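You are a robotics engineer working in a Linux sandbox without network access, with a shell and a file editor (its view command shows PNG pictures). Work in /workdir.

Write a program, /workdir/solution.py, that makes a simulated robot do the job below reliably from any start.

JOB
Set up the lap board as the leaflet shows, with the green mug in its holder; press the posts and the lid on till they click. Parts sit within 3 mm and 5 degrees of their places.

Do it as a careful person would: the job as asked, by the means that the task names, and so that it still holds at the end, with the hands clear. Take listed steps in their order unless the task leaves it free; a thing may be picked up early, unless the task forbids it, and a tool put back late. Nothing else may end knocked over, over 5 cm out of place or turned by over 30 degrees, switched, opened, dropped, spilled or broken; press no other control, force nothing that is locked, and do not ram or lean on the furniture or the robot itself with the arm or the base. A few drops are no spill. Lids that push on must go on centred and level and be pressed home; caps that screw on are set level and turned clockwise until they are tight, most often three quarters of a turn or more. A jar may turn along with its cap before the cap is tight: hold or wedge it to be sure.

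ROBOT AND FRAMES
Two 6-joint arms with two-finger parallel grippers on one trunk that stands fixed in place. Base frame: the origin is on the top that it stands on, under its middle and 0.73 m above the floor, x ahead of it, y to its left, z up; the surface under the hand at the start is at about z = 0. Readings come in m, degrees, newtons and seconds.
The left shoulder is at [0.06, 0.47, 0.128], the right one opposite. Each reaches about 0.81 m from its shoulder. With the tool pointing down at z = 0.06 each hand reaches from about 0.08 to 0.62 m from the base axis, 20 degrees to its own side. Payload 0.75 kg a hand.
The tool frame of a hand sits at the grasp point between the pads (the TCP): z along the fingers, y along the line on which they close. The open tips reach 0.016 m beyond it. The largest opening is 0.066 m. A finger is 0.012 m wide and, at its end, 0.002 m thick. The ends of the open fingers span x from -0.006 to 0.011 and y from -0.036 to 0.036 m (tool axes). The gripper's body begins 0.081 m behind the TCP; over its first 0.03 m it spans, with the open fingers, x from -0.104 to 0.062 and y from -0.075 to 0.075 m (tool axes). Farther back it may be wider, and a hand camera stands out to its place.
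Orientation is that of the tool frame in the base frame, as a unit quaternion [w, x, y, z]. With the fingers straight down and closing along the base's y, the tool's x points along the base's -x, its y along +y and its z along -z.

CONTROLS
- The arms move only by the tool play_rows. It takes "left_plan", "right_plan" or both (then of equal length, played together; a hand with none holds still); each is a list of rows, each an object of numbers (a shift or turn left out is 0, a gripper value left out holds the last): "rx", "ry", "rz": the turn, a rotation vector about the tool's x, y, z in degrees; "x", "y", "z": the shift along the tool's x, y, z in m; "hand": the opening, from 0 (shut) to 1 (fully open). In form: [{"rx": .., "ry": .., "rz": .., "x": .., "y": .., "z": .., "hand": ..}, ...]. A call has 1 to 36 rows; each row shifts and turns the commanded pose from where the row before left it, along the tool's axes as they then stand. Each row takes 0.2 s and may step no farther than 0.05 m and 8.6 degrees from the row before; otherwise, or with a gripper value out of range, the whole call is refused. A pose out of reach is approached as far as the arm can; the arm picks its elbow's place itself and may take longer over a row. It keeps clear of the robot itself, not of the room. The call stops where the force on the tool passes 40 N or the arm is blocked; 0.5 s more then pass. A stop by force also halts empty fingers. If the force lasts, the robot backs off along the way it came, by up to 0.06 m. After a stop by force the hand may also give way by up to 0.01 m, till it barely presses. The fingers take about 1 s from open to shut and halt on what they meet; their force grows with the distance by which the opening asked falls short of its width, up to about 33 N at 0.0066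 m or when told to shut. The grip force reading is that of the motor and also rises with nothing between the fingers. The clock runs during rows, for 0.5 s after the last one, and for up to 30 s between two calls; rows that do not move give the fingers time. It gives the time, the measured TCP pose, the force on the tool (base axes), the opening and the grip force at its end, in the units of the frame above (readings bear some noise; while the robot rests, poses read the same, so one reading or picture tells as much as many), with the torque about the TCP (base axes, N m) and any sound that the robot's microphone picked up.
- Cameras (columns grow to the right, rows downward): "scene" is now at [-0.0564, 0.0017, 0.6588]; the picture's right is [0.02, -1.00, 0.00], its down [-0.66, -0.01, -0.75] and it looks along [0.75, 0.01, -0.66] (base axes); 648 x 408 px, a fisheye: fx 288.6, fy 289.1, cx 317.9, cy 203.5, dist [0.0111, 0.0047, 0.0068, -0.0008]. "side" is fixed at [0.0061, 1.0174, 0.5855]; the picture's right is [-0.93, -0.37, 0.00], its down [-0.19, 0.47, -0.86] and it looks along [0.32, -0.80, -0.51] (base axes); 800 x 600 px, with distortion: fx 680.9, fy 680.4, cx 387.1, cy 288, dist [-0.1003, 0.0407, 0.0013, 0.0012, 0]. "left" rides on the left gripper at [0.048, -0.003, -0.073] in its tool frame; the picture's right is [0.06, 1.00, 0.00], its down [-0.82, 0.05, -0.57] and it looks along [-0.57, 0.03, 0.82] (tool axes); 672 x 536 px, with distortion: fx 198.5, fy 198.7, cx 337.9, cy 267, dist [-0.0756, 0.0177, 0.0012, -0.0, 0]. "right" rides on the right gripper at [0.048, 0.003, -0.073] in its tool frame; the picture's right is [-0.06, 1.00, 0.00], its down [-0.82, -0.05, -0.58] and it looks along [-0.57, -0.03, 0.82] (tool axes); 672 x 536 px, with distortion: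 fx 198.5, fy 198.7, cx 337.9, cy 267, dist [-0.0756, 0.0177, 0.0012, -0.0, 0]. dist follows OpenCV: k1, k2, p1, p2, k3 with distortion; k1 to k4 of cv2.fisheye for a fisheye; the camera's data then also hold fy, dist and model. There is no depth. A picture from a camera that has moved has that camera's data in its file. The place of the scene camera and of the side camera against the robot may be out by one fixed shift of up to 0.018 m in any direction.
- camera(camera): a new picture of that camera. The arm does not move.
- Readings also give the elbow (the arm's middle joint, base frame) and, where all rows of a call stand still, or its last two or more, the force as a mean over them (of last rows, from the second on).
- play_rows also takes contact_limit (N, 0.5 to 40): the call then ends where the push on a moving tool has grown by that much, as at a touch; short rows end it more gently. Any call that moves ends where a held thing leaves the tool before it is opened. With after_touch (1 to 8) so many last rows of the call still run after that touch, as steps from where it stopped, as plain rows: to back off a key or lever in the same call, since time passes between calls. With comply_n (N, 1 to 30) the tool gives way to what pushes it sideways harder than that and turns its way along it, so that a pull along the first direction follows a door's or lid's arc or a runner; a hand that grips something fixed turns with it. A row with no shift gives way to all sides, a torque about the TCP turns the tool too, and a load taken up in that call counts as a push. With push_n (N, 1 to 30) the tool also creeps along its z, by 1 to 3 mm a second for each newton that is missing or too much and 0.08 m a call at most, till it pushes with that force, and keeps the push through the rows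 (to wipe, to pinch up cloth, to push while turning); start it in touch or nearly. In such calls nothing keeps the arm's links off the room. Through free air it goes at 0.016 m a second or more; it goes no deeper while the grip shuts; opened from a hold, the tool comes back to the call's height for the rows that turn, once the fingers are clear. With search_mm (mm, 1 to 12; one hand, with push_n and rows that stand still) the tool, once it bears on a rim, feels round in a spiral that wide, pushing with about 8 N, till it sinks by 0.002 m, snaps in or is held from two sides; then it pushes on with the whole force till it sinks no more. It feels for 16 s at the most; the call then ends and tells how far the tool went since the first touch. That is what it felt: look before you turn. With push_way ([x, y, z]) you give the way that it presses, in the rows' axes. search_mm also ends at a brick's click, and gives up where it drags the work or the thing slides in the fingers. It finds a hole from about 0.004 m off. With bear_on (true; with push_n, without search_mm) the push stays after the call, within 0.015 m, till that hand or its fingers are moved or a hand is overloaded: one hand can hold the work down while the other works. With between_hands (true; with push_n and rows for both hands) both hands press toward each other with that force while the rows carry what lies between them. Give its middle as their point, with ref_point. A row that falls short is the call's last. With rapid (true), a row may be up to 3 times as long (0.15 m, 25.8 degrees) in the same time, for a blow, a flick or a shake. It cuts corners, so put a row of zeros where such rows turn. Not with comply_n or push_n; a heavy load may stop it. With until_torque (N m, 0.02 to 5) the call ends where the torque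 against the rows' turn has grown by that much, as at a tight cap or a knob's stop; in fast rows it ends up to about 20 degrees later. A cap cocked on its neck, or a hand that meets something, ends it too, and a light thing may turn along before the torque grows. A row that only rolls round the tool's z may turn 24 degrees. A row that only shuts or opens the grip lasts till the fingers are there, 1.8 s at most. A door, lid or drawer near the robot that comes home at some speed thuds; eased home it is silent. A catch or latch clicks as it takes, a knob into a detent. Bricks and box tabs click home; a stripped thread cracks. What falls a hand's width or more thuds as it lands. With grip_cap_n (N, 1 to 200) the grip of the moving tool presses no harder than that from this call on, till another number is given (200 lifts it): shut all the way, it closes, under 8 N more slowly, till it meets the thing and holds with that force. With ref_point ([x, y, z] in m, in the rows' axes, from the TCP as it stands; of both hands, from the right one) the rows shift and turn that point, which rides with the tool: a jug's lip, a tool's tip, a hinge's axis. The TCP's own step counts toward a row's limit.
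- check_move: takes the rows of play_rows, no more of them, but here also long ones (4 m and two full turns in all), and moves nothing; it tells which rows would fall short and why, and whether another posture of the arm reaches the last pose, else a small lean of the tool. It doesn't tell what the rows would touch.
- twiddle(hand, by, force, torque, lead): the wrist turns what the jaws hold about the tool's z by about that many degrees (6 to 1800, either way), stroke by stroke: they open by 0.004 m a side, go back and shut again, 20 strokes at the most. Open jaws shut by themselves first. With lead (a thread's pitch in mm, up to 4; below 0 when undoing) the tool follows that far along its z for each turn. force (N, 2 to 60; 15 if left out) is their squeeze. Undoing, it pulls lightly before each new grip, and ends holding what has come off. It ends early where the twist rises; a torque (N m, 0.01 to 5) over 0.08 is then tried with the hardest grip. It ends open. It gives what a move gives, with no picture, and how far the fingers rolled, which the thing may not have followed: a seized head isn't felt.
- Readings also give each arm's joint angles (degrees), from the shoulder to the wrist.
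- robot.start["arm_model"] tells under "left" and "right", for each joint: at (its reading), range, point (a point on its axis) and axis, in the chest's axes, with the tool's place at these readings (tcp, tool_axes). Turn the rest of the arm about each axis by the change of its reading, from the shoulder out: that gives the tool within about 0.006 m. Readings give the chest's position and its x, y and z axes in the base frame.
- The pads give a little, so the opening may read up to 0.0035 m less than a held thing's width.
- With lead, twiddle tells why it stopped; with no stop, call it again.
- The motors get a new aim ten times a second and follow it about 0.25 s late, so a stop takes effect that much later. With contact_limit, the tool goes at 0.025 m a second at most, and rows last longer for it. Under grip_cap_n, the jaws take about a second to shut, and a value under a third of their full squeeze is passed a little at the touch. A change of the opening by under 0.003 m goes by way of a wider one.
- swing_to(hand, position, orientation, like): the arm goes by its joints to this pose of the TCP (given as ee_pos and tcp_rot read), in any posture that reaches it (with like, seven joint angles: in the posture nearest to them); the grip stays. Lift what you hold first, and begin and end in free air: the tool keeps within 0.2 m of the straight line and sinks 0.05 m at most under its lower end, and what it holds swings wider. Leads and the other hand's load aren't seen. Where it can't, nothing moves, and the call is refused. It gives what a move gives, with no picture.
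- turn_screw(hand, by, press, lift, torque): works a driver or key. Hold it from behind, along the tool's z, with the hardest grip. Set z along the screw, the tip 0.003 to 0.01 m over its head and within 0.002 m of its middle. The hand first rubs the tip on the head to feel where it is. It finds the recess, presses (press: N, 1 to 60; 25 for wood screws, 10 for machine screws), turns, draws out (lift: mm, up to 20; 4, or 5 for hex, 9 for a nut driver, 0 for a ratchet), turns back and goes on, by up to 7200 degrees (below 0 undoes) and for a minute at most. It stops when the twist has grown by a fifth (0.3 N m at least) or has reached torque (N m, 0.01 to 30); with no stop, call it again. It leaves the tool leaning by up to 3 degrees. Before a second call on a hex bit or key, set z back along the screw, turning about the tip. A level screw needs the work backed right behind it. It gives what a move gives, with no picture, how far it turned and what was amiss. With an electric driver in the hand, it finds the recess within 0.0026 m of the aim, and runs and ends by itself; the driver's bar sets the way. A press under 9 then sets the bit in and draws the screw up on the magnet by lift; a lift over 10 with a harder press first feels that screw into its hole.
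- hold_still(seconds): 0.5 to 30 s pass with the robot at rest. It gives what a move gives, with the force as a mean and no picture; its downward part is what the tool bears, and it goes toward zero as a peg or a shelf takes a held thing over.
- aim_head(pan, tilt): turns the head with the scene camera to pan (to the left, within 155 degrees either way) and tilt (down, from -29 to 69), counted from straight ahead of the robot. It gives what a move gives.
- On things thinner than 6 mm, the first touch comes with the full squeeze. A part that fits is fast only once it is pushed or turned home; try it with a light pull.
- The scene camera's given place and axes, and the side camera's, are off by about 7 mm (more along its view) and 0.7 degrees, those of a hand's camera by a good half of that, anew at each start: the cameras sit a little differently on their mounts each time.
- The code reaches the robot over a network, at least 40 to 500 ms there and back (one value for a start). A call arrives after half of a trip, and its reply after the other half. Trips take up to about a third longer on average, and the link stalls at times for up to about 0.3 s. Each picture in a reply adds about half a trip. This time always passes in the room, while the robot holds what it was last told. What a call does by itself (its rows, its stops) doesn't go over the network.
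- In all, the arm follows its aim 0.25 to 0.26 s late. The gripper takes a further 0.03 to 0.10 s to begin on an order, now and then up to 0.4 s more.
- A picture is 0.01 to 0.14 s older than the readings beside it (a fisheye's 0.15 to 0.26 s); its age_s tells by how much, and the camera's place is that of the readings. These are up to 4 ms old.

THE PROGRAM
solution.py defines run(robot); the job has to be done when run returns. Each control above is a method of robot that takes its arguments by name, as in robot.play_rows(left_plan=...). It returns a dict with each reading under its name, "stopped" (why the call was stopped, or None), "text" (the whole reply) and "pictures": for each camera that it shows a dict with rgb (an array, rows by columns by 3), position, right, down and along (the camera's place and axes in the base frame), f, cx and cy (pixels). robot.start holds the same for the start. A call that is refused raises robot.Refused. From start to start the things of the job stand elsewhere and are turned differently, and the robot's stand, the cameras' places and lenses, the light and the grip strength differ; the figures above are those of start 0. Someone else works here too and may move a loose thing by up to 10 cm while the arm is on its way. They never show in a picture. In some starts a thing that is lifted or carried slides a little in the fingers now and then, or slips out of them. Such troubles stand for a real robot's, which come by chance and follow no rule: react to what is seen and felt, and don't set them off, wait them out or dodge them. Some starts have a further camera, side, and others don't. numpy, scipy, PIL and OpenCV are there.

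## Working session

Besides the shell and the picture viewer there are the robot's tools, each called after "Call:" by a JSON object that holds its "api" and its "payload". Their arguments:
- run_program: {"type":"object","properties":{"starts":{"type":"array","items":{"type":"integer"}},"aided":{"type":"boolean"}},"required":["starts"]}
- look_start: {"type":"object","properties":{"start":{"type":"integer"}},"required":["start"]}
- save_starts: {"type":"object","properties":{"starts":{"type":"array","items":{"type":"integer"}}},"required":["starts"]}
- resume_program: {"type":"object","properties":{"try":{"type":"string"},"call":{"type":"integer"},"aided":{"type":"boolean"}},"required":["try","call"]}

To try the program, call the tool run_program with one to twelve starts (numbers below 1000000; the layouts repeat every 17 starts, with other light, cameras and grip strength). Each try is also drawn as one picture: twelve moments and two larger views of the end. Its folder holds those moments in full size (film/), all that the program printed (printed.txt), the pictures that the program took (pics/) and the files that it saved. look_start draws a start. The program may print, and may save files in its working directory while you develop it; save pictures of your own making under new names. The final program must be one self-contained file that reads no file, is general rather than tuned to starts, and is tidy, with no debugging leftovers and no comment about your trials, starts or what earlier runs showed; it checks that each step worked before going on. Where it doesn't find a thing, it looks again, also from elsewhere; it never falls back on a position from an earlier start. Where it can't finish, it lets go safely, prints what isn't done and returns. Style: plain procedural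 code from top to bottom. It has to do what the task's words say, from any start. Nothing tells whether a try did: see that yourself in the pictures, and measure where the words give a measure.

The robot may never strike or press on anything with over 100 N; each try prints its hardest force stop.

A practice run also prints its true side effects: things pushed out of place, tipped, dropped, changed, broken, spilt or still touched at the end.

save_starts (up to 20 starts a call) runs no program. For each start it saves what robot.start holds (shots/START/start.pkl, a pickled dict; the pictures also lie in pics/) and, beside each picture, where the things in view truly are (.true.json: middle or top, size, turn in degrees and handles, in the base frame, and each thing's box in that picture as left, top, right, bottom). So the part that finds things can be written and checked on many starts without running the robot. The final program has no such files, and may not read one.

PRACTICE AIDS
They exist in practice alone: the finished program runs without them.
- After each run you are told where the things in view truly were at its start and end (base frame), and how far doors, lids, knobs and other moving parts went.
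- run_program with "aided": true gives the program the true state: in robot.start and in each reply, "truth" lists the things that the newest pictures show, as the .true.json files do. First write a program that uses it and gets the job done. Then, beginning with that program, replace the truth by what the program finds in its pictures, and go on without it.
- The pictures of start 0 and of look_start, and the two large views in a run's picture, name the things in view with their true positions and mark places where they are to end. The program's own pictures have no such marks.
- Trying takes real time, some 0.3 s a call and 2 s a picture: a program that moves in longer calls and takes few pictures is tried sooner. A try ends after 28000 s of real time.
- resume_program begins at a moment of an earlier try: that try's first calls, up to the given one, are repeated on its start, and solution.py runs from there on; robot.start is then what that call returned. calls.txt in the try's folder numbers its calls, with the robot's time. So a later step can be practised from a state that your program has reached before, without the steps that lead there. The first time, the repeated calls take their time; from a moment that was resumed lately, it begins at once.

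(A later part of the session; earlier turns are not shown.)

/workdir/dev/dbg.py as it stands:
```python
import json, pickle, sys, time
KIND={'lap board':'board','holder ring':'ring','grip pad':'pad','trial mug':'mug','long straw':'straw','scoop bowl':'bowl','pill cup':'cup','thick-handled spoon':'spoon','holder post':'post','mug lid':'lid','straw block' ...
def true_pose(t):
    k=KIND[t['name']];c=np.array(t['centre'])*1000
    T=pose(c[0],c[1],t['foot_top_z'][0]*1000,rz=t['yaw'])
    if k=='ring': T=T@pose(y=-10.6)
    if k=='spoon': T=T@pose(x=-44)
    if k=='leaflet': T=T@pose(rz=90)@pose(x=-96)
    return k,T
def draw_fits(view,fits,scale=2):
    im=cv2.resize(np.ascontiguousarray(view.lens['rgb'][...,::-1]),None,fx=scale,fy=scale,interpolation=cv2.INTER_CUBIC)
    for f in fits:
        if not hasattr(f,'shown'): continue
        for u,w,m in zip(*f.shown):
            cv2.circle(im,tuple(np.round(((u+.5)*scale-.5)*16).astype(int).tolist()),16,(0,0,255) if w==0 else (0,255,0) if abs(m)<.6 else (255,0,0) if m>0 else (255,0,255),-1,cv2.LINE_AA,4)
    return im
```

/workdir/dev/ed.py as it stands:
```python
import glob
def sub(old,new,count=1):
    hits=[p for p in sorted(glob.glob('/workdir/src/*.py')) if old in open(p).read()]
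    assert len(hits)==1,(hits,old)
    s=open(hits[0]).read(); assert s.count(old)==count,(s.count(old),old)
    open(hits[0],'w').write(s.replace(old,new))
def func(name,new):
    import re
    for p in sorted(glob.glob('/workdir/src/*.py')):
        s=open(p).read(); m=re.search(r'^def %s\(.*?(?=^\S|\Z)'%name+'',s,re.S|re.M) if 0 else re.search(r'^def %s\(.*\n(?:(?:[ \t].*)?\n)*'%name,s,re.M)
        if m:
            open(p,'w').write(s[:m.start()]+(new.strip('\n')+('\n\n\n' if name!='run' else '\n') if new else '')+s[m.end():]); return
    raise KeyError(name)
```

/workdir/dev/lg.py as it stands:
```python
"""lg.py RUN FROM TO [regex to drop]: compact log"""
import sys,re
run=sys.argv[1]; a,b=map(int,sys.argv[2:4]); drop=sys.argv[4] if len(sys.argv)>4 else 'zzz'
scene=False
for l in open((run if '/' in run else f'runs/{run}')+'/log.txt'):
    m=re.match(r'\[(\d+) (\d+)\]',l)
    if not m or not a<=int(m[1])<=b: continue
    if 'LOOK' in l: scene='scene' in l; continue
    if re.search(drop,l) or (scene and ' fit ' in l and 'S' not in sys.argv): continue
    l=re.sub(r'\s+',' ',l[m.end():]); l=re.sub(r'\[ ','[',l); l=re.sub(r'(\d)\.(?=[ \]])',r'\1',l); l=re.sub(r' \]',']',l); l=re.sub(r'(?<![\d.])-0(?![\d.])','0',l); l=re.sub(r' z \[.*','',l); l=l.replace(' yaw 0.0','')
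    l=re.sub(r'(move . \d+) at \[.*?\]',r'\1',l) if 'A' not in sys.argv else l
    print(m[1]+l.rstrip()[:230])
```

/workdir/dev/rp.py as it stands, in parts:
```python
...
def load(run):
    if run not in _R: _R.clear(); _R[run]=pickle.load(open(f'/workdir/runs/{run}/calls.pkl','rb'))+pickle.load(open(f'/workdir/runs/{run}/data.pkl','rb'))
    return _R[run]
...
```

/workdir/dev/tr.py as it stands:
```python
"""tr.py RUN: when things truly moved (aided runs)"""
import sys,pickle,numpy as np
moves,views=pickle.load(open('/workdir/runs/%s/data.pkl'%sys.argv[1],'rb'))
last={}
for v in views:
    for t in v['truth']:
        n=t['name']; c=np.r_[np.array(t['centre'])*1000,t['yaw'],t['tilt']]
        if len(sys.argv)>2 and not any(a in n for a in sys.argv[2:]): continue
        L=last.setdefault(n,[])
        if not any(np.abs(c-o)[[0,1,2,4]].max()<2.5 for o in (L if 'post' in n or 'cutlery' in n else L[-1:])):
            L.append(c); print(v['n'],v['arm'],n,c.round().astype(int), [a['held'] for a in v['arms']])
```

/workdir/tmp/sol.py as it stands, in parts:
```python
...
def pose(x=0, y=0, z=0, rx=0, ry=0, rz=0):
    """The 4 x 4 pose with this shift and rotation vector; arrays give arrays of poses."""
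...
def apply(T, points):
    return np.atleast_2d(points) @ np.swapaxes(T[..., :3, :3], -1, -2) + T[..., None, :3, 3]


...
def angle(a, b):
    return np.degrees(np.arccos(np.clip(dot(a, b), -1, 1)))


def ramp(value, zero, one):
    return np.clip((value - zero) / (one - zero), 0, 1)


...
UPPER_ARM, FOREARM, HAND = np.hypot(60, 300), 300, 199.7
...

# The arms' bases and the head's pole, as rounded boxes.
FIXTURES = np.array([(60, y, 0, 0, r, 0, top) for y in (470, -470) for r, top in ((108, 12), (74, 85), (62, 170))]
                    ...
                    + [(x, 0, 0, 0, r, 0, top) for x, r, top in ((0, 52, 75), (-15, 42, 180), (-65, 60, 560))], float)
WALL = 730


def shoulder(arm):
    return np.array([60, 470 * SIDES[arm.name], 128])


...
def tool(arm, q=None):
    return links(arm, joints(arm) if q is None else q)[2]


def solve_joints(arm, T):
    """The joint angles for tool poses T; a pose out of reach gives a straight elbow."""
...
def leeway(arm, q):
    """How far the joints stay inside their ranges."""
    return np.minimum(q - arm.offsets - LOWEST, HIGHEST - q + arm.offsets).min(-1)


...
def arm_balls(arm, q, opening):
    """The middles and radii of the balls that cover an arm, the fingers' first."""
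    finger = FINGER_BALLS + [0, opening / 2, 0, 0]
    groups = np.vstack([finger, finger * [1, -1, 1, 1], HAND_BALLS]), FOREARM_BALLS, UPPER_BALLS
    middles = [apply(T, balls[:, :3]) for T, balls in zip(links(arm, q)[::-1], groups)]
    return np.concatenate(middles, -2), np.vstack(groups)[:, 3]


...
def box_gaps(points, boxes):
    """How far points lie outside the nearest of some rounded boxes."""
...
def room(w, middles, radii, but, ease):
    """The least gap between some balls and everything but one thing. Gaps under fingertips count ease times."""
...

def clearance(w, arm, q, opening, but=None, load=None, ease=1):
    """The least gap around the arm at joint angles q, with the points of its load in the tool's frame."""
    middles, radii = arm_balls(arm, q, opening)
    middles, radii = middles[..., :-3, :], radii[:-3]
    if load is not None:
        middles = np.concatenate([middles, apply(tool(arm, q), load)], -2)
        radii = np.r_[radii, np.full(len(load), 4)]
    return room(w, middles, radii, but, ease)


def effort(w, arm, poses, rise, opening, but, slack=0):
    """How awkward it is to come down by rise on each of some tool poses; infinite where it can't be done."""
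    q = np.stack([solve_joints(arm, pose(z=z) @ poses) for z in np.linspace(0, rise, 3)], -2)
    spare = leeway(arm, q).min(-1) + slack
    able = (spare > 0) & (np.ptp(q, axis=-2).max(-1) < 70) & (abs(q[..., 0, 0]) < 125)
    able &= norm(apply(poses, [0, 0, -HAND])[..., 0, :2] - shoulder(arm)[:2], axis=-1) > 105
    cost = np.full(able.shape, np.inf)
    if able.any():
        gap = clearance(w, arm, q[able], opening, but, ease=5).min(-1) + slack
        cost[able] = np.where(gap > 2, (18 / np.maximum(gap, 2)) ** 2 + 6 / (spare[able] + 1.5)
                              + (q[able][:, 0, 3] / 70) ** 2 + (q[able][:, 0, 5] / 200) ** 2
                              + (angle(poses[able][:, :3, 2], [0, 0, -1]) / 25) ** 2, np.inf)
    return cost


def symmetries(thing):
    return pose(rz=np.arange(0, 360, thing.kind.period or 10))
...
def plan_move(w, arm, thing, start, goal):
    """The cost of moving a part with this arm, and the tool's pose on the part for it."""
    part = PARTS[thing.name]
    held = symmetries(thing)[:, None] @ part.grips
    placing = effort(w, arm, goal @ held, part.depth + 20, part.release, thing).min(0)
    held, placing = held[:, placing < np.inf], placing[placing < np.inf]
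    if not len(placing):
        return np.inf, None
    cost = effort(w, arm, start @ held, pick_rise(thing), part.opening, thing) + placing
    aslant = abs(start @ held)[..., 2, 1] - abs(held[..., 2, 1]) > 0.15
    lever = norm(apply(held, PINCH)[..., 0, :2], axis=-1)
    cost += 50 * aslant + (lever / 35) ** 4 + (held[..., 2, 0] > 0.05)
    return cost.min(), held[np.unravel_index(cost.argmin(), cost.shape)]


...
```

```bash
cd /workdir && python - <<'E'
import pickle,numpy as np
for run in ('008_start1','008_start5','008_start2'):
    s,c=pickle.load(open(f'runs/{run}/calls.pkl','rb'))
    for i,(n,k,r) in enumerate(c):
        if n=='swing_to' and i>10:
            a=k['hand']; p=next(x[2] for x in c[i-1::-1] if isinstance(x[2],dict))
            print(run,i+1,np.round(k['position'],3),(r[:150] if isinstance(r,str) else np.round(np.subtract(r[a+'_joint angles'],p[a+'_joint angles']),1)))
E
python dev/lg.py 008_start1 181 206 'search|plan|PARK|fit' A | cut -c1-200
```

```text
008_start1 206 [0.314 0.48  0.322] [ 1.4  4.1  0.   4.3 -0.1 -4.1 -0.4]
008_start1 211 [0.134 0.375 0.07 ] it found no way there; nothing moved
008_start1 214 [0.305 0.479 0.326] [ 1.7  3.4  0.   4.4 -0.2 -3.6  0. ]
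008_start1 219 [0.13  0.379 0.072] it found no way there; nothing moved
008_start1 222 [0.297 0.475 0.328] [ 2.2  2.8  0.   4.3 -0.6 -3.   0.1]
008_start1 227 [0.125 0.384 0.076] it found no way there; nothing moved
008_start1 230 [0.285 0.473 0.334] [ 2.3  1.9  0.   3.6 -0.6 -2.3  0.6]
008_start1 235 [0.126 0.38  0.08 ] it found no way there; nothing moved
008_start1 238 [0.287 0.472 0.337] [ 2.3  1.5  0.   3.3 -0.6 -1.9  0.7]
008_start1 266 [0.32  0.479 0.294] [ 3.4  4.9  0.   7.  -1.5 -5.7  0. ]
008_start1 271 [0.134 0.393 0.056] [ 0.4  0.   0.   0.2 -0.3 -0.1  0.1]
008_start1 296 [0.333 0.457 0.251] [ 4.9  8.1  0.  11.3  0.2 -8.4 -1.6]
008_start1 302 [0.114 0.411 0.031] [ 0.  -0.1  0.   0.1  0.  -0.2  0. ]
008_start1 331 [0.324 0.409 0.235] [ 8.2  9.1  0.  15.4  2.9 -9.7 -3. ]
008_start1 337 [0.077 0.422 0.023] it found no way there; nothing moved
008_start1 340 [0.312 0.412 0.242] [ 7.8  7.6  0.  15.5  2.2 -8.5 -2.6]
008_start5 441 [0.266 0.464 0.379] [-0.1  0.   0.   0.   0.5  0.   0. ]
008_start5 449 [0.263 0.463 0.377] [-0.2  0.   0.   0.   0.4  0.1  0.2]
008_start5 457 [0.263 0.462 0.378] [-0.4  0.   0.   0.   0.5 -0.1  0. ]
008_start5 465 [0.264 0.464 0.374] [-0.1 -0.1  0.   0.   0.4  0.2  0.2]
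008_start5 473 [0.263 0.458 0.383] [-0.1 -0.3  0.   0.   0.4 -0.1  0. ]
008_start5 481 [0.257 0.459 0.379] [-0.6 -0.2  0.   0.1  0.8  0.  -0.1]
008_start5 489 [0.26  0.459 0.382] [-0.7  0.   0.   0.2  0.9  0.1 -0.2]
008_start5 497 [0.261 0.46  0.378] [-1.1  0.   0.   0.1  0.9  0.5  0. ]
008_start5 505 [0.264 0.463 0.375] [-2.3 -0.2  0.   0.4  1.3  0.5 -0.4]
008_start2 157 [0.247 0.48  0.351] [-0.2  0.7  0.   0.3 -1.   2.4  0. ]
008_start2 704 [0.316 0.407 0.34 ] [ 4.2  3.2  0.   4.5  2.8 -3.8  4.3]
008_start2 709 [0.089 0.358 0.075] it found no way there; nothing moved
008_start2 712 [0.306 0.421 0.341] [ 3.8  2.3  0.   4.8  2.4 -3.3  4.2]
008_start2 717 [0.091 0.369 0.074] it found no way there; nothing moved
008_start2 720 [0.3   0.423 0.337] [ 3.5  1.9  0.   5.2  1.6 -3.2  3.7]
008_start2 725 [0.095 0.376 0.073] it found no way there; nothing moved
008_start2 728 [0.295 0.434 0.334] [ 3.2  1.8  0.   5.6  1.2 -2.9  3.5]
008_start2 733 [0.095 0.385 0.072] it found no way there; nothing moved
008_start2 736 [0.292 0.434 0.333] [ 3.3  1.5  0.   5.7  0.5 -2.8  2.8]
008_start2 741 [0.097 0.387 0.072] it found no way there; nothing moved
008_start2 744 [0.29  0.441 0.331] [ 3.3  1.4  0.   5.7  0.1 -2.5  3. ]
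008_start2 749 [0.099 0.391 0.072] it found no way there; nothing moved
008_start2 752 [0.286 0.441 0.331] [ 3.5  0.8  0.   6.  -0.3 -2.6  2.9]
008_start2 757 [0.101 0.391 0.072] it found no way there; nothing moved
008_start2 760 [0.285 0.447 0.334] [ 3.5  0.6  0.   6.2 -0.4 -2.8  2.9]
008_start2 765 [0.101 0.392 0.072] it found no way there; nothing moved
008_start2 768 [0.282 0.449 0.333] [ 3.2  0.4  0.   5.7 -0.3 -2.8  2.2]
181 PICK left post
181 APPROACH left post
182 fingers (66,) -> 66.0 0.1
183 move l 9 at [127.1 362.6 109.3] miss [-1.2 2.2 1.3] [-0.03 -1.09 0.3 0.15 0.36 -0.36] F [0.6 -0.9 -0.6] open 66.0
186 fingers (44,) -> 44.0 0.1
187 move l 3 at [128.6 361.7 90.5] miss [-1.1 1.7 -0.5] [0.1 -0.15 0.23 0 0.23 -0.02] F [0.5 -1.1 1.8] open 44.0
188 move l 2 at [129.4 360.7 90.3] miss [0 0.3 0.1] [-0.01 -0.09 0.03 0.06 0.01 0.19] F [0.2 -1.7 -0.1] open 44.0
188 settle 1 miss [-0.3 0.7 -0.7] [-0.2 -0.1 -0.2] bias [-0.2 -0.3 -0.1 0.03 0.53 -0.1]
189 move l 6 at [130.1 359.8 89.2] miss [0.4 -0.2 51.2] [0.27 -7.52 -6.54 0.22 13.48 -0.45] F [-0.1 -0.6 1.6] open 44.0
192 move l 2 at [130.2 360 88.5] miss [3.7 -4.3 43.3] [0.29 -5.01 -6.38 0.11 10.75 -0.17] F [0.3 0 1.2] open 44.0
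193 move l 2 at [130.1 360.1 88.4] miss [3.5 -4.1 43.3] [0.28 -5.05 -6.35 0.1 10.79 -0.16] F [-1.1 0.1 0.6] open 44.0
194 move l 2 at [130.1 360.1 88.3] miss [3.5 -4.1 43.2] [0.28 -5.04 -6.35 0.11 10.78 -0.16] F [-0.6 0.4 0.9] open 44.0
195 move l 2 at [130 360.2 88.2] miss [3.4 -4 43.1] [0.28 -5.04 -6.32 0.1 10.79 -0.16] F [0.1 -0.1 1.1] open 44.0
196 move l 2 at [130 360.3 88.1] miss [3.4 -3.9 43] [0.29 -5.06 -6.29 0.11 10.77 -0.16] F [-0.7 -0.3 1.4] open 44.0
197 move l 2 at [130 360.3 88.1] miss [3.4 -3.9 43] [0.29 -5.09 -6.27 0.11 10.74 -0.16] F [-0.5 0.1 1.2] open 44.0
198 move l 2 at [130 360.4 88] miss [3.3 -3.8 42.9] [0.36 -5.08 -6.26 0.07 10.75 -0.16] F [-0.8 -0.7 -0.2] open 44.0
199 move l 2 at [130 360.4 88] miss [3.3 -3.8 42.9] [0.35 -5.09 -6.26 0.08 10.76 -0.18] F [-0.7 -0.2 0.4] open 44.0
200 move l 2 at [129.7 360.3 87.8] miss [3 -3.9 42.7] [0.31 -4.99 -6.26 0.03 10.77 -0.18] F [-0.4 -0.6 0.7] open 44.0
201 move l 2 at [129.7 360.3 87.7] miss [3 -3.8 42.7] [0.32 -5.01 -6.24 0.04 10.76 -0.19] F [-0.4 0.4 0.1] open 44.0
202 move l 2 at [129.6 360.4 87.7] miss [2.9 -3.7 42.7] [0.31 -5.02 -6.23 0.04 10.78 -0.19] F [-0.7 0.1 0.2] open 44.0
203 move l 2 at [129.6 360.4 87.6] miss [2.9 -3.7 42.6] [0.31 -5.01 -6.22 0.04 10.77 -0.19] F [-0.6 -0.4 0.5] open 44.0
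203 TROUBLE pick the left hand does not get to its place
203 CLEAR_HAND left
204 move l 5 at [133.1 355 140.5] miss [3.5 -5.4 -7.1] [-0.17 1.93 0.31 -0.08 -2.02 0.02] F [0.5 0.3 -2.1] open 44.0
205 move l 8 at [287.3 475.5 351.7] miss [25.1 5.5 -9.3] [4.82 4.69 -1.35 -3.94 -1.29 3.88] F [-1.7 0 -2.1] open 44.0
206 CLEAR_HAND right
206 SURVEY
```

```bash
cd /workdir && grep -h TEXT runs/008_start*/log.txt | sed 's/^\[[0-9 ]*\]//; s/[0-9.]\+/N/g' | cut -c1-330 | sort | uniq -c | sort -rn | head -12; cat tmp/t14.py; cat tmp/b3.py; python dev/tr.py 008_start2 cup
```

```text
     52  TEXT play_rows None stops so far: N
     26  TEXT play_rows None hardest press of base, trunk or arm so far: N N|stops so far: N
     23  TEXT play_rows None heard: snap
      9  TEXT swing_to None hardest press of base, trunk or arm so far: N N|stops so far: N
      9  TEXT play_rows stopped in row N (left hand): the arm was blocked (forearm on something outside); the commanded pose is now the measured one the left forearm leant on something, up to N N|hardest press of base, trunk or arm so far: N N|stops so far: N|stopped in row N (left hand): the arm was blocked (forearm on something outsid
      8  TEXT play_rows None the left forearm leant on something, up to N N|hardest press of base, trunk or arm so far: N N|stops so far: N
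      8  TEXT hold_still None hardest press of base, trunk or arm so far: N N|stops so far: N
      6  TEXT hold_still None stops so far: N
      3  TEXT swing_to None stops so far: N
      2  TEXT swing_to stopped (left hand): the arm was blocked (hand on the robot's body); the commanded pose is now the measured one stops so far: N|stopped (left hand): the arm was blocked (hand on the robot's body); the commanded pose is now the measured one
      1  TEXT play_rows stopped in row N (left hand): the held thing left the tool; the commanded pose is now the measured one stopped in row N (left hand): the held thing left the tool; the commanded pose is now the measured one
      1  TEXT play_rows None heard: pop
import sys,pickle; sys.path.insert(0,'dev')
for f in 'a_base b_things c_arm d_vision e_plan'.split(): exec(open(f'src/{f}.py').read())
exec(open('dev/dbg.py').read())
for st in range(17):
    TR={}
    for cam in ('scene','left','right'):
        for t in json.load(open(f'shots/{st}/pics/000_{cam}.true.json'))['things']:
            if t['name'] in KIND: TR[tuple(t['centre'])]=true_pose(t)
    w=Record(things=[Record(name=k,kind=KINDS[k],T=T) for k,T in TR.values()]);arms=[Record(name=h,offsets=np.zeros(6)) for h in SIDES]
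    B=[t for t in w.things if t.name=='board'][0].T;out=[];t0=time.time()
    for name,at,z in [('pad',HOLDER,18)]+[('post',np.add(HOLDER,l),18) for l in sorted(LUGS,key=lambda l:-norm(apply(B,[*np.add(HOLDER,l),0])-shoulder(arms[0])))]+[('ring',HOLDER,75),('mug',HOLDER,29),('lid',HOLDER,147),('straw',HOLDER,33),('cup',CUP_RIM,18),('bowl',BOWL_RIM,18),('spoon',SLOT,18)]:
        goal=B@pose(*at,z)
        R=[(*plan_move(w,a,t,t.T,goal),a,t) for t in w.things if t.name==name and not hasattr(t,'done') for a in arms]
        if not R: out.append(name+'?');continue
        c,g,a,t=min(R,key=lambda r:r[0]);t.T=goal;t.done=1
        out.append('%s:%s'%(name,'XXXXX' if c==np.inf else '%s%+d(%.0f)'%(a.name[0],-np.sign(g[2,0])*angle(g[:3,2],[0,0,-1]).round(),c)))
    print(st,apply(B,[*HOLDER,0])[0,:2].round(),' '.join(out),'%.0fs'%(time.time()-t0))
exec(open('dev/rp.py').read())
D=pickle.load(open('tmp/body.pkl','rb'))
def gaps(F,opx=None):
    bad,ok=[],[]
    for a,op,q,k in D:
        m,r=arm_balls(a,q,opx or op); g=(box_gaps(m[:,:-3],F)-r[:-3]); i=g.argmin(-1); g=g.min(-1)
        if k<len(q): bad.append((g[k],op,k,i[k],*(m[k,i[k]]*[1,SIDES[a.name],1])))
        if k: ok.append((g[:k].min(),op))
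    return np.array(bad),np.array(ok)
for R,Z in ((108,80),(112,84),(116,86)):
  for opx in (None,66):
    F=np.array([(60, y, 0, 0, r, 0, top) for y in (470, -470) for r, top in ((R,Z), (62, 170))]+[(-70, y, 50, 35, 10, 0, Z) for y in (470, -470)]+[(x, 0, 0, 0, r, 0, top) for x, r, top in ((0, 52, 75), (-15, 42, 180), (-65, 60, 560))], float)
    b,o=gaps(F,opx)
    for op in (66,20): print(R,Z,opx,op,'bad',np.percentile(b[b[:,1]==op,0],[10,50,90,97,100]),'ok',np.percentile(o[o[:,1]==op,0],[0,10,30,50]))
b,o=gaps(F); print(b[np.argsort(-b[:,0])[:12]].round())
9 None pill cup [134 354  19 -80   0] [None, None]
147 left pill cup [124 367  24 -76  19] ['post', None]
180 left pill cup [124 366  23 -78  23] ['post', None]
473 right pill cup [124 365  23 -79  20] [None, None]
629 right pill cup [124 365  22 -80  16] [None, 'straw']
651 right pill cup [124 363  21 -82   9] [None, 'straw']
680 right pill cup [124 360  19 -84   0] [None, None]
```

```bash
cd /workdir && export OMP_NUM_THREADS=1 OPENBLAS_NUM_THREADS=1 && python tmp/b3.py | tail -17
```

```text
112 84 66 20 bad [-41.72 -13.2    1.6    4.78   6.69] ok [-57.63 -22.16 -10.33   0.62]
116 86 None 66 bad [-26.    -6.52  -0.89   0.49   3.7 ] ok [-41.21 -13.7   -3.21   1.49]
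116 86 None 20 bad [-41.72  -6.69  -1.42  -0.01   0.83] ok [-57.63 -11.03  -2.89   2.57]
116 86 66 66 bad [-26.    -6.52  -0.89   0.49   3.7 ] ok [-41.21 -13.7   -3.21   1.49]
116 86 66 20 bad [-41.72 -15.12  -0.07   4.48   4.83] ok [-57.63 -23.89 -13.38  -1.46]
[[  4.  66.  20.   1. 169. 523.  78.]
 [  3.  66.  21.   0. 151. 550.  80.]
 [  3.  66.  23.   1. 164. 409.  65.]
 [  1.  66.  20.   1.  73. 384.  89.]
 [  1.  66.  22.  17. 147. 556.  86.]
 [  1.  66.  18.  12. 161. 532.  83.]
 [  1.  20.  28.  29. 129. 566. 109.]
 [  1.  66.  23.  10.   8. 594.  83.]
 [  1.  66.  18.   1.  21. 381.  89.]
 [  0.  20.  27.  22. -13. 357.  85.]
 [  0.  66.  21.  17. 167. 527.  83.]
 [  0.  66.  24.  18. 176. 425.  86.]]
```

```bash
cd /workdir && export OMP_NUM_THREADS=1 OPENBLAS_NUM_THREADS=1 && cp -r src tmp/src_008 && python - <<'E'
import sys; sys.path.insert(0,'dev')
from ed import *
sub("""WALL = 730
""","""KEEP_OUT = np.array([(x, y, a, b, r, 0, 86) for y in (470, -470) for x, a, b, r in ((60, 0, 0, 116), (-70, 50, 35, 10))])
WALL = 730
""")
sub("# The arms' bases and the head's pole, as rounded boxes.","# The arms' bases and the head's pole as rounded boxes, and the zones that the robot won't let its hands into.")
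func('clearance','''
def clearance(w, arm, q, opening, but=None, load=None, ease=1):
    """The least gap around the arm at joint angles q, with the points of its load in the tool's frame."""
    middles, radii = arm_balls(arm, np.stack([q, q - arm.offsets]), opening)
    (middles, as_read), radii = middles[..., :-3, :], radii[:-3]
    allowed = (box_gaps(as_read, KEEP_OUT) - radii).min(-1)
    if load is not None:
        middles = np.concatenate([middles, apply(tool(arm, q), load)], -2)
        radii = np.r_[radii, np.full(len(load), 4)]
    return np.minimum(room(w, middles, radii, but, ease), 2 * allowed + 2)
''')
func('effort','''
def effort(w, arm, poses, rise, opening, but, slack=0):
    """How awkward it is to come down by rise on each of some tool poses; infinite where it can't be done."""
    q = np.stack([solve_joints(arm, pose(z=z) @ poses) for z in np.linspace(0, rise, 3)], -2)
    spare = leeway(arm, q).min(-1) + slack
    able = (spare > 0) & (np.ptp(q, axis=-2).max(-1) < 70) & (abs(q[..., 0, 0]) < 125)
    able &= norm(apply(poses, [0, 0, -HAND])[..., 0, :2] - shoulder(arm)[:2], axis=-1) > 105
    cost = np.full(able.shape, np.inf)
    if able.any():
        gap = clearance(w, arm, q[able], opening, but, ease=5).min(-1) + slack
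        q, tilt = q[able][:, 0], angle(poses[able][:, :3, 2], [0, 0, -1])
        cost[able] = (np.where(gap > 2, (18 / np.maximum(gap, 2)) ** 2, np.inf) + 6 / (spare[able] + 1.5)
                      + (q[:, 3] / 70) ** 2 + (q[:, 5] / 200) ** 2 + (tilt / 25) ** 2
                      + sum(6 * ramp(norm(q - failed, axis=1), 40, 10) for failed in arm.failures))
    return cost
''')
sub('''    return cost.min(), held[np.unravel_index(cost.argmin(), cost.shape)]''','''    return cost.min(), held[np.unravel_index(cost.argmin(), cost.shape)] if cost.min() < np.inf else None''')
E
sed -i 's/offsets=np.zeros(6))/offsets=np.zeros(6),failures=[])/' tmp/t14.py; python tmp/t14.py
```

```text
0 [199.  40.] pad:r+0(2) post:l+0(1) post:l+0(1) post:l+0(1) ring:l+0(4) mug:r+6(2) lid:r+0(8) straw:r+35(5) cup:l+0(2) bowl:l+15(6) spoon:XXXXX 5s
1 [ 309. -103.] pad:r+0(2) post:l+25(4) post:l+25(4) post:l-15(5) ring:l+15(7) mug:r+4(2) lid:r+0(7) straw:r+15(2) cup:l+15(3) bowl:l+15(6) spoon:r+30(30) 4s
2 [144.   9.] pad:r+0(2) post:l+0(1) post:l+5(1) post:l-30(6) ring:l+0(4) mug:r+4(2) lid:r+0(7) straw:r+25(3) cup:l-10(3) bowl:l+15(6) spoon:r-30(59) 5s
3 [338. -20.] pad:r+0(2) post:l+10(1) post:l+10(2) post:l+0(1) ring:l+0(5) mug:r+4(2) lid:r+0(9) straw:r+35(5) cup:l+0(2) bowl:l+15(6) spoon:r+30(9) 4s
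4 [191.  71.] pad:r+0(2) post:l+0(1) post:l+0(1) post:l-10(3) ring:l+0(4) mug:r+6(3) lid:r+10(9) straw:r+40(7) cup:l+0(2) bowl:l+16(7) spoon:r+10(6) 5s
5 [246. 181.] pad:r+30(7) post:l+0(1) post:l+0(1) post:l+5(1) ring:l+0(4) mug:r+40(8) lid:r+40(18) straw:r+65(17) cup:l+0(2) bowl:l+15(6) spoon:r+25(8) 4s
6 [343. -93.] pad:r+5(2) post:r-10(3) post:l+25(4) post:l+5(1) ring:l-15(9) mug:r+4(2) lid:r+0(7) straw:r+20(3) cup:l+15(2) bowl:l+15(6) spoon:r+15(7) 4s
7 [ 351. -128.] pad:r+0(2) post:r+0(1) post:l+35(6) post:l+15(2) ring:l+25(12) mug:r+4(2) lid:r+0(7) straw:r+20(3) cup:l+15(2) bowl:l+15(6) spoon:r+0(11) 4s
8 [364. -24.] pad:r+0(2) post:r+10(1) post:l+15(2) post:l+5(1) ring:l+5(5) mug:r+4(2) lid:r+5(8) straw:r+35(6) cup:l+0(2) bowl:l+15(6) spoon:r+20(11) 4s
9 [375. -16.] pad:r+0(2) post:r+15(2) post:l+15(2) post:l+0(1) ring:l+5(5) mug:r+6(3) lid:r+10(9) straw:r+40(7) cup:l+0(2) bowl:l+15(6) spoon:r+25(7) 4s
10 [164.   9.] pad:r-10(4) post:l+0(1) post:l+0(1) post:l+0(1) ring:l+0(4) mug:r+4(2) lid:r+0(8) straw:r+25(4) cup:l+0(3) bowl:l+15(6) spoon:r+15(7) 5s
11 [338. -37.] pad:r-10(4) post:l+15(2) post:l+15(2) post:l+0(1) ring:l+5(5) mug:r+6(2) lid:r+0(7) straw:r+30(4) cup:l+0(2) bowl:l+15(6) spoon:r+20(7) 4s
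12 [366.  95.] pad:r-20(6) post:l+0(1) post:l+0(1) post:l+0(1) ring:l+0(5) mug:r+30(6) lid:l+20(12) straw:r+55(13) cup:l+0(2) bowl:l+15(6) spoon:r+10(6) 3s
13 [ 368. -136.] pad:r+0(2) post:r+0(1) post:l+40(7) post:l+15(2) ring:l+30(13) mug:r+4(2) lid:r+0(7) straw:r+20(3) cup:l+15(2) bowl:l+15(6) spoon:r+5(6) 3s
14 [ 357. -122.] pad:r+0(2) post:l+35(6) post:l+35(6) post:l+15(2) ring:l+25(11) mug:r+4(2) lid:r+0(7) straw:r+20(3) cup:l+15(2) bowl:l+15(6) spoon:r+0(8) 3s
15 [ 362. -113.] pad:r+0(2) post:r+0(1) post:l+35(6) post:l-20(5) ring:l+25(11) mug:r+4(2) lid:r+0(7) straw:r+20(3) cup:l+15(2) bowl:l+15(6) spoon:r+10(6) 3s
16 [ 311. -126.] pad:r+0(2) post:r+5(1) post:l+30(5) post:l+10(1) ring:l+20(10) mug:r+4(2) lid:r+0(7) straw:r+15(2) cup:l+15(2) bowl:l+15(6) spoon:r+35(11) 4s
```

```bash
cd /workdir && python - <<'E'
import pickle,numpy as np
for run in '007_start0 007_start4 007_start9 008_start0 008_start1 008_start2 008_start5 008_start12 008_start13'.split():
    s,c=pickle.load(open(f'runs/{run}/calls.pkl','rb'))
    L=[(i+1,[l for l in r['text'].split('\n') if 'reach' in l][0]) for i,(n,k,r) in enumerate(c) if isinstance(r,dict) and 'reach' in r['text']]
    print(run,len(L),[i for i,_ in L][:8],L[0][1][:260] if L else '')
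E
```

```text
007_start0 0 [] 
007_start4 0 [] 
007_start9 0 [] 
008_start0 0 [] 
008_start1 60 [189, 192, 193, 194, 195, 196, 197, 198] left hand out of reach, approached as far as the arm can: row 1 (row 1: the arm would meet the robot's body; short by 0.012 m and 1.0 degrees)
008_start2 21 [689, 690, 691, 692, 693, 694, 695, 696] left hand out of reach, approached as far as the arm can: row 2 (row 2: the arm would meet the robot's body; short by 0.008 m and 0.0 degrees)
008_start5 9 [438, 446, 454, 462, 470, 478, 486, 494] left hand out of reach, approached as far as the arm can: row 17 (row 17: joint 2 at its end (1 is at the shoulder); short by 0.018 m and 1.0 degrees)
008_start12 9 [310, 320, 330, 340, 350, 360, 370, 380] left hand out of reach, approached as far as the arm can: row 16 (row 16: joint 2 at its end (1 is at the shoulder); short by 0.029 m and 2.0 degrees)
008_start13 9 [324, 334, 344, 354, 364, 373, 383, 392] left hand out of reach, approached as far as the arm can: row 18 (row 18: joint 2 at its end (1 is at the shoulder); short by 0.028 m and 2.0 degrees)
```

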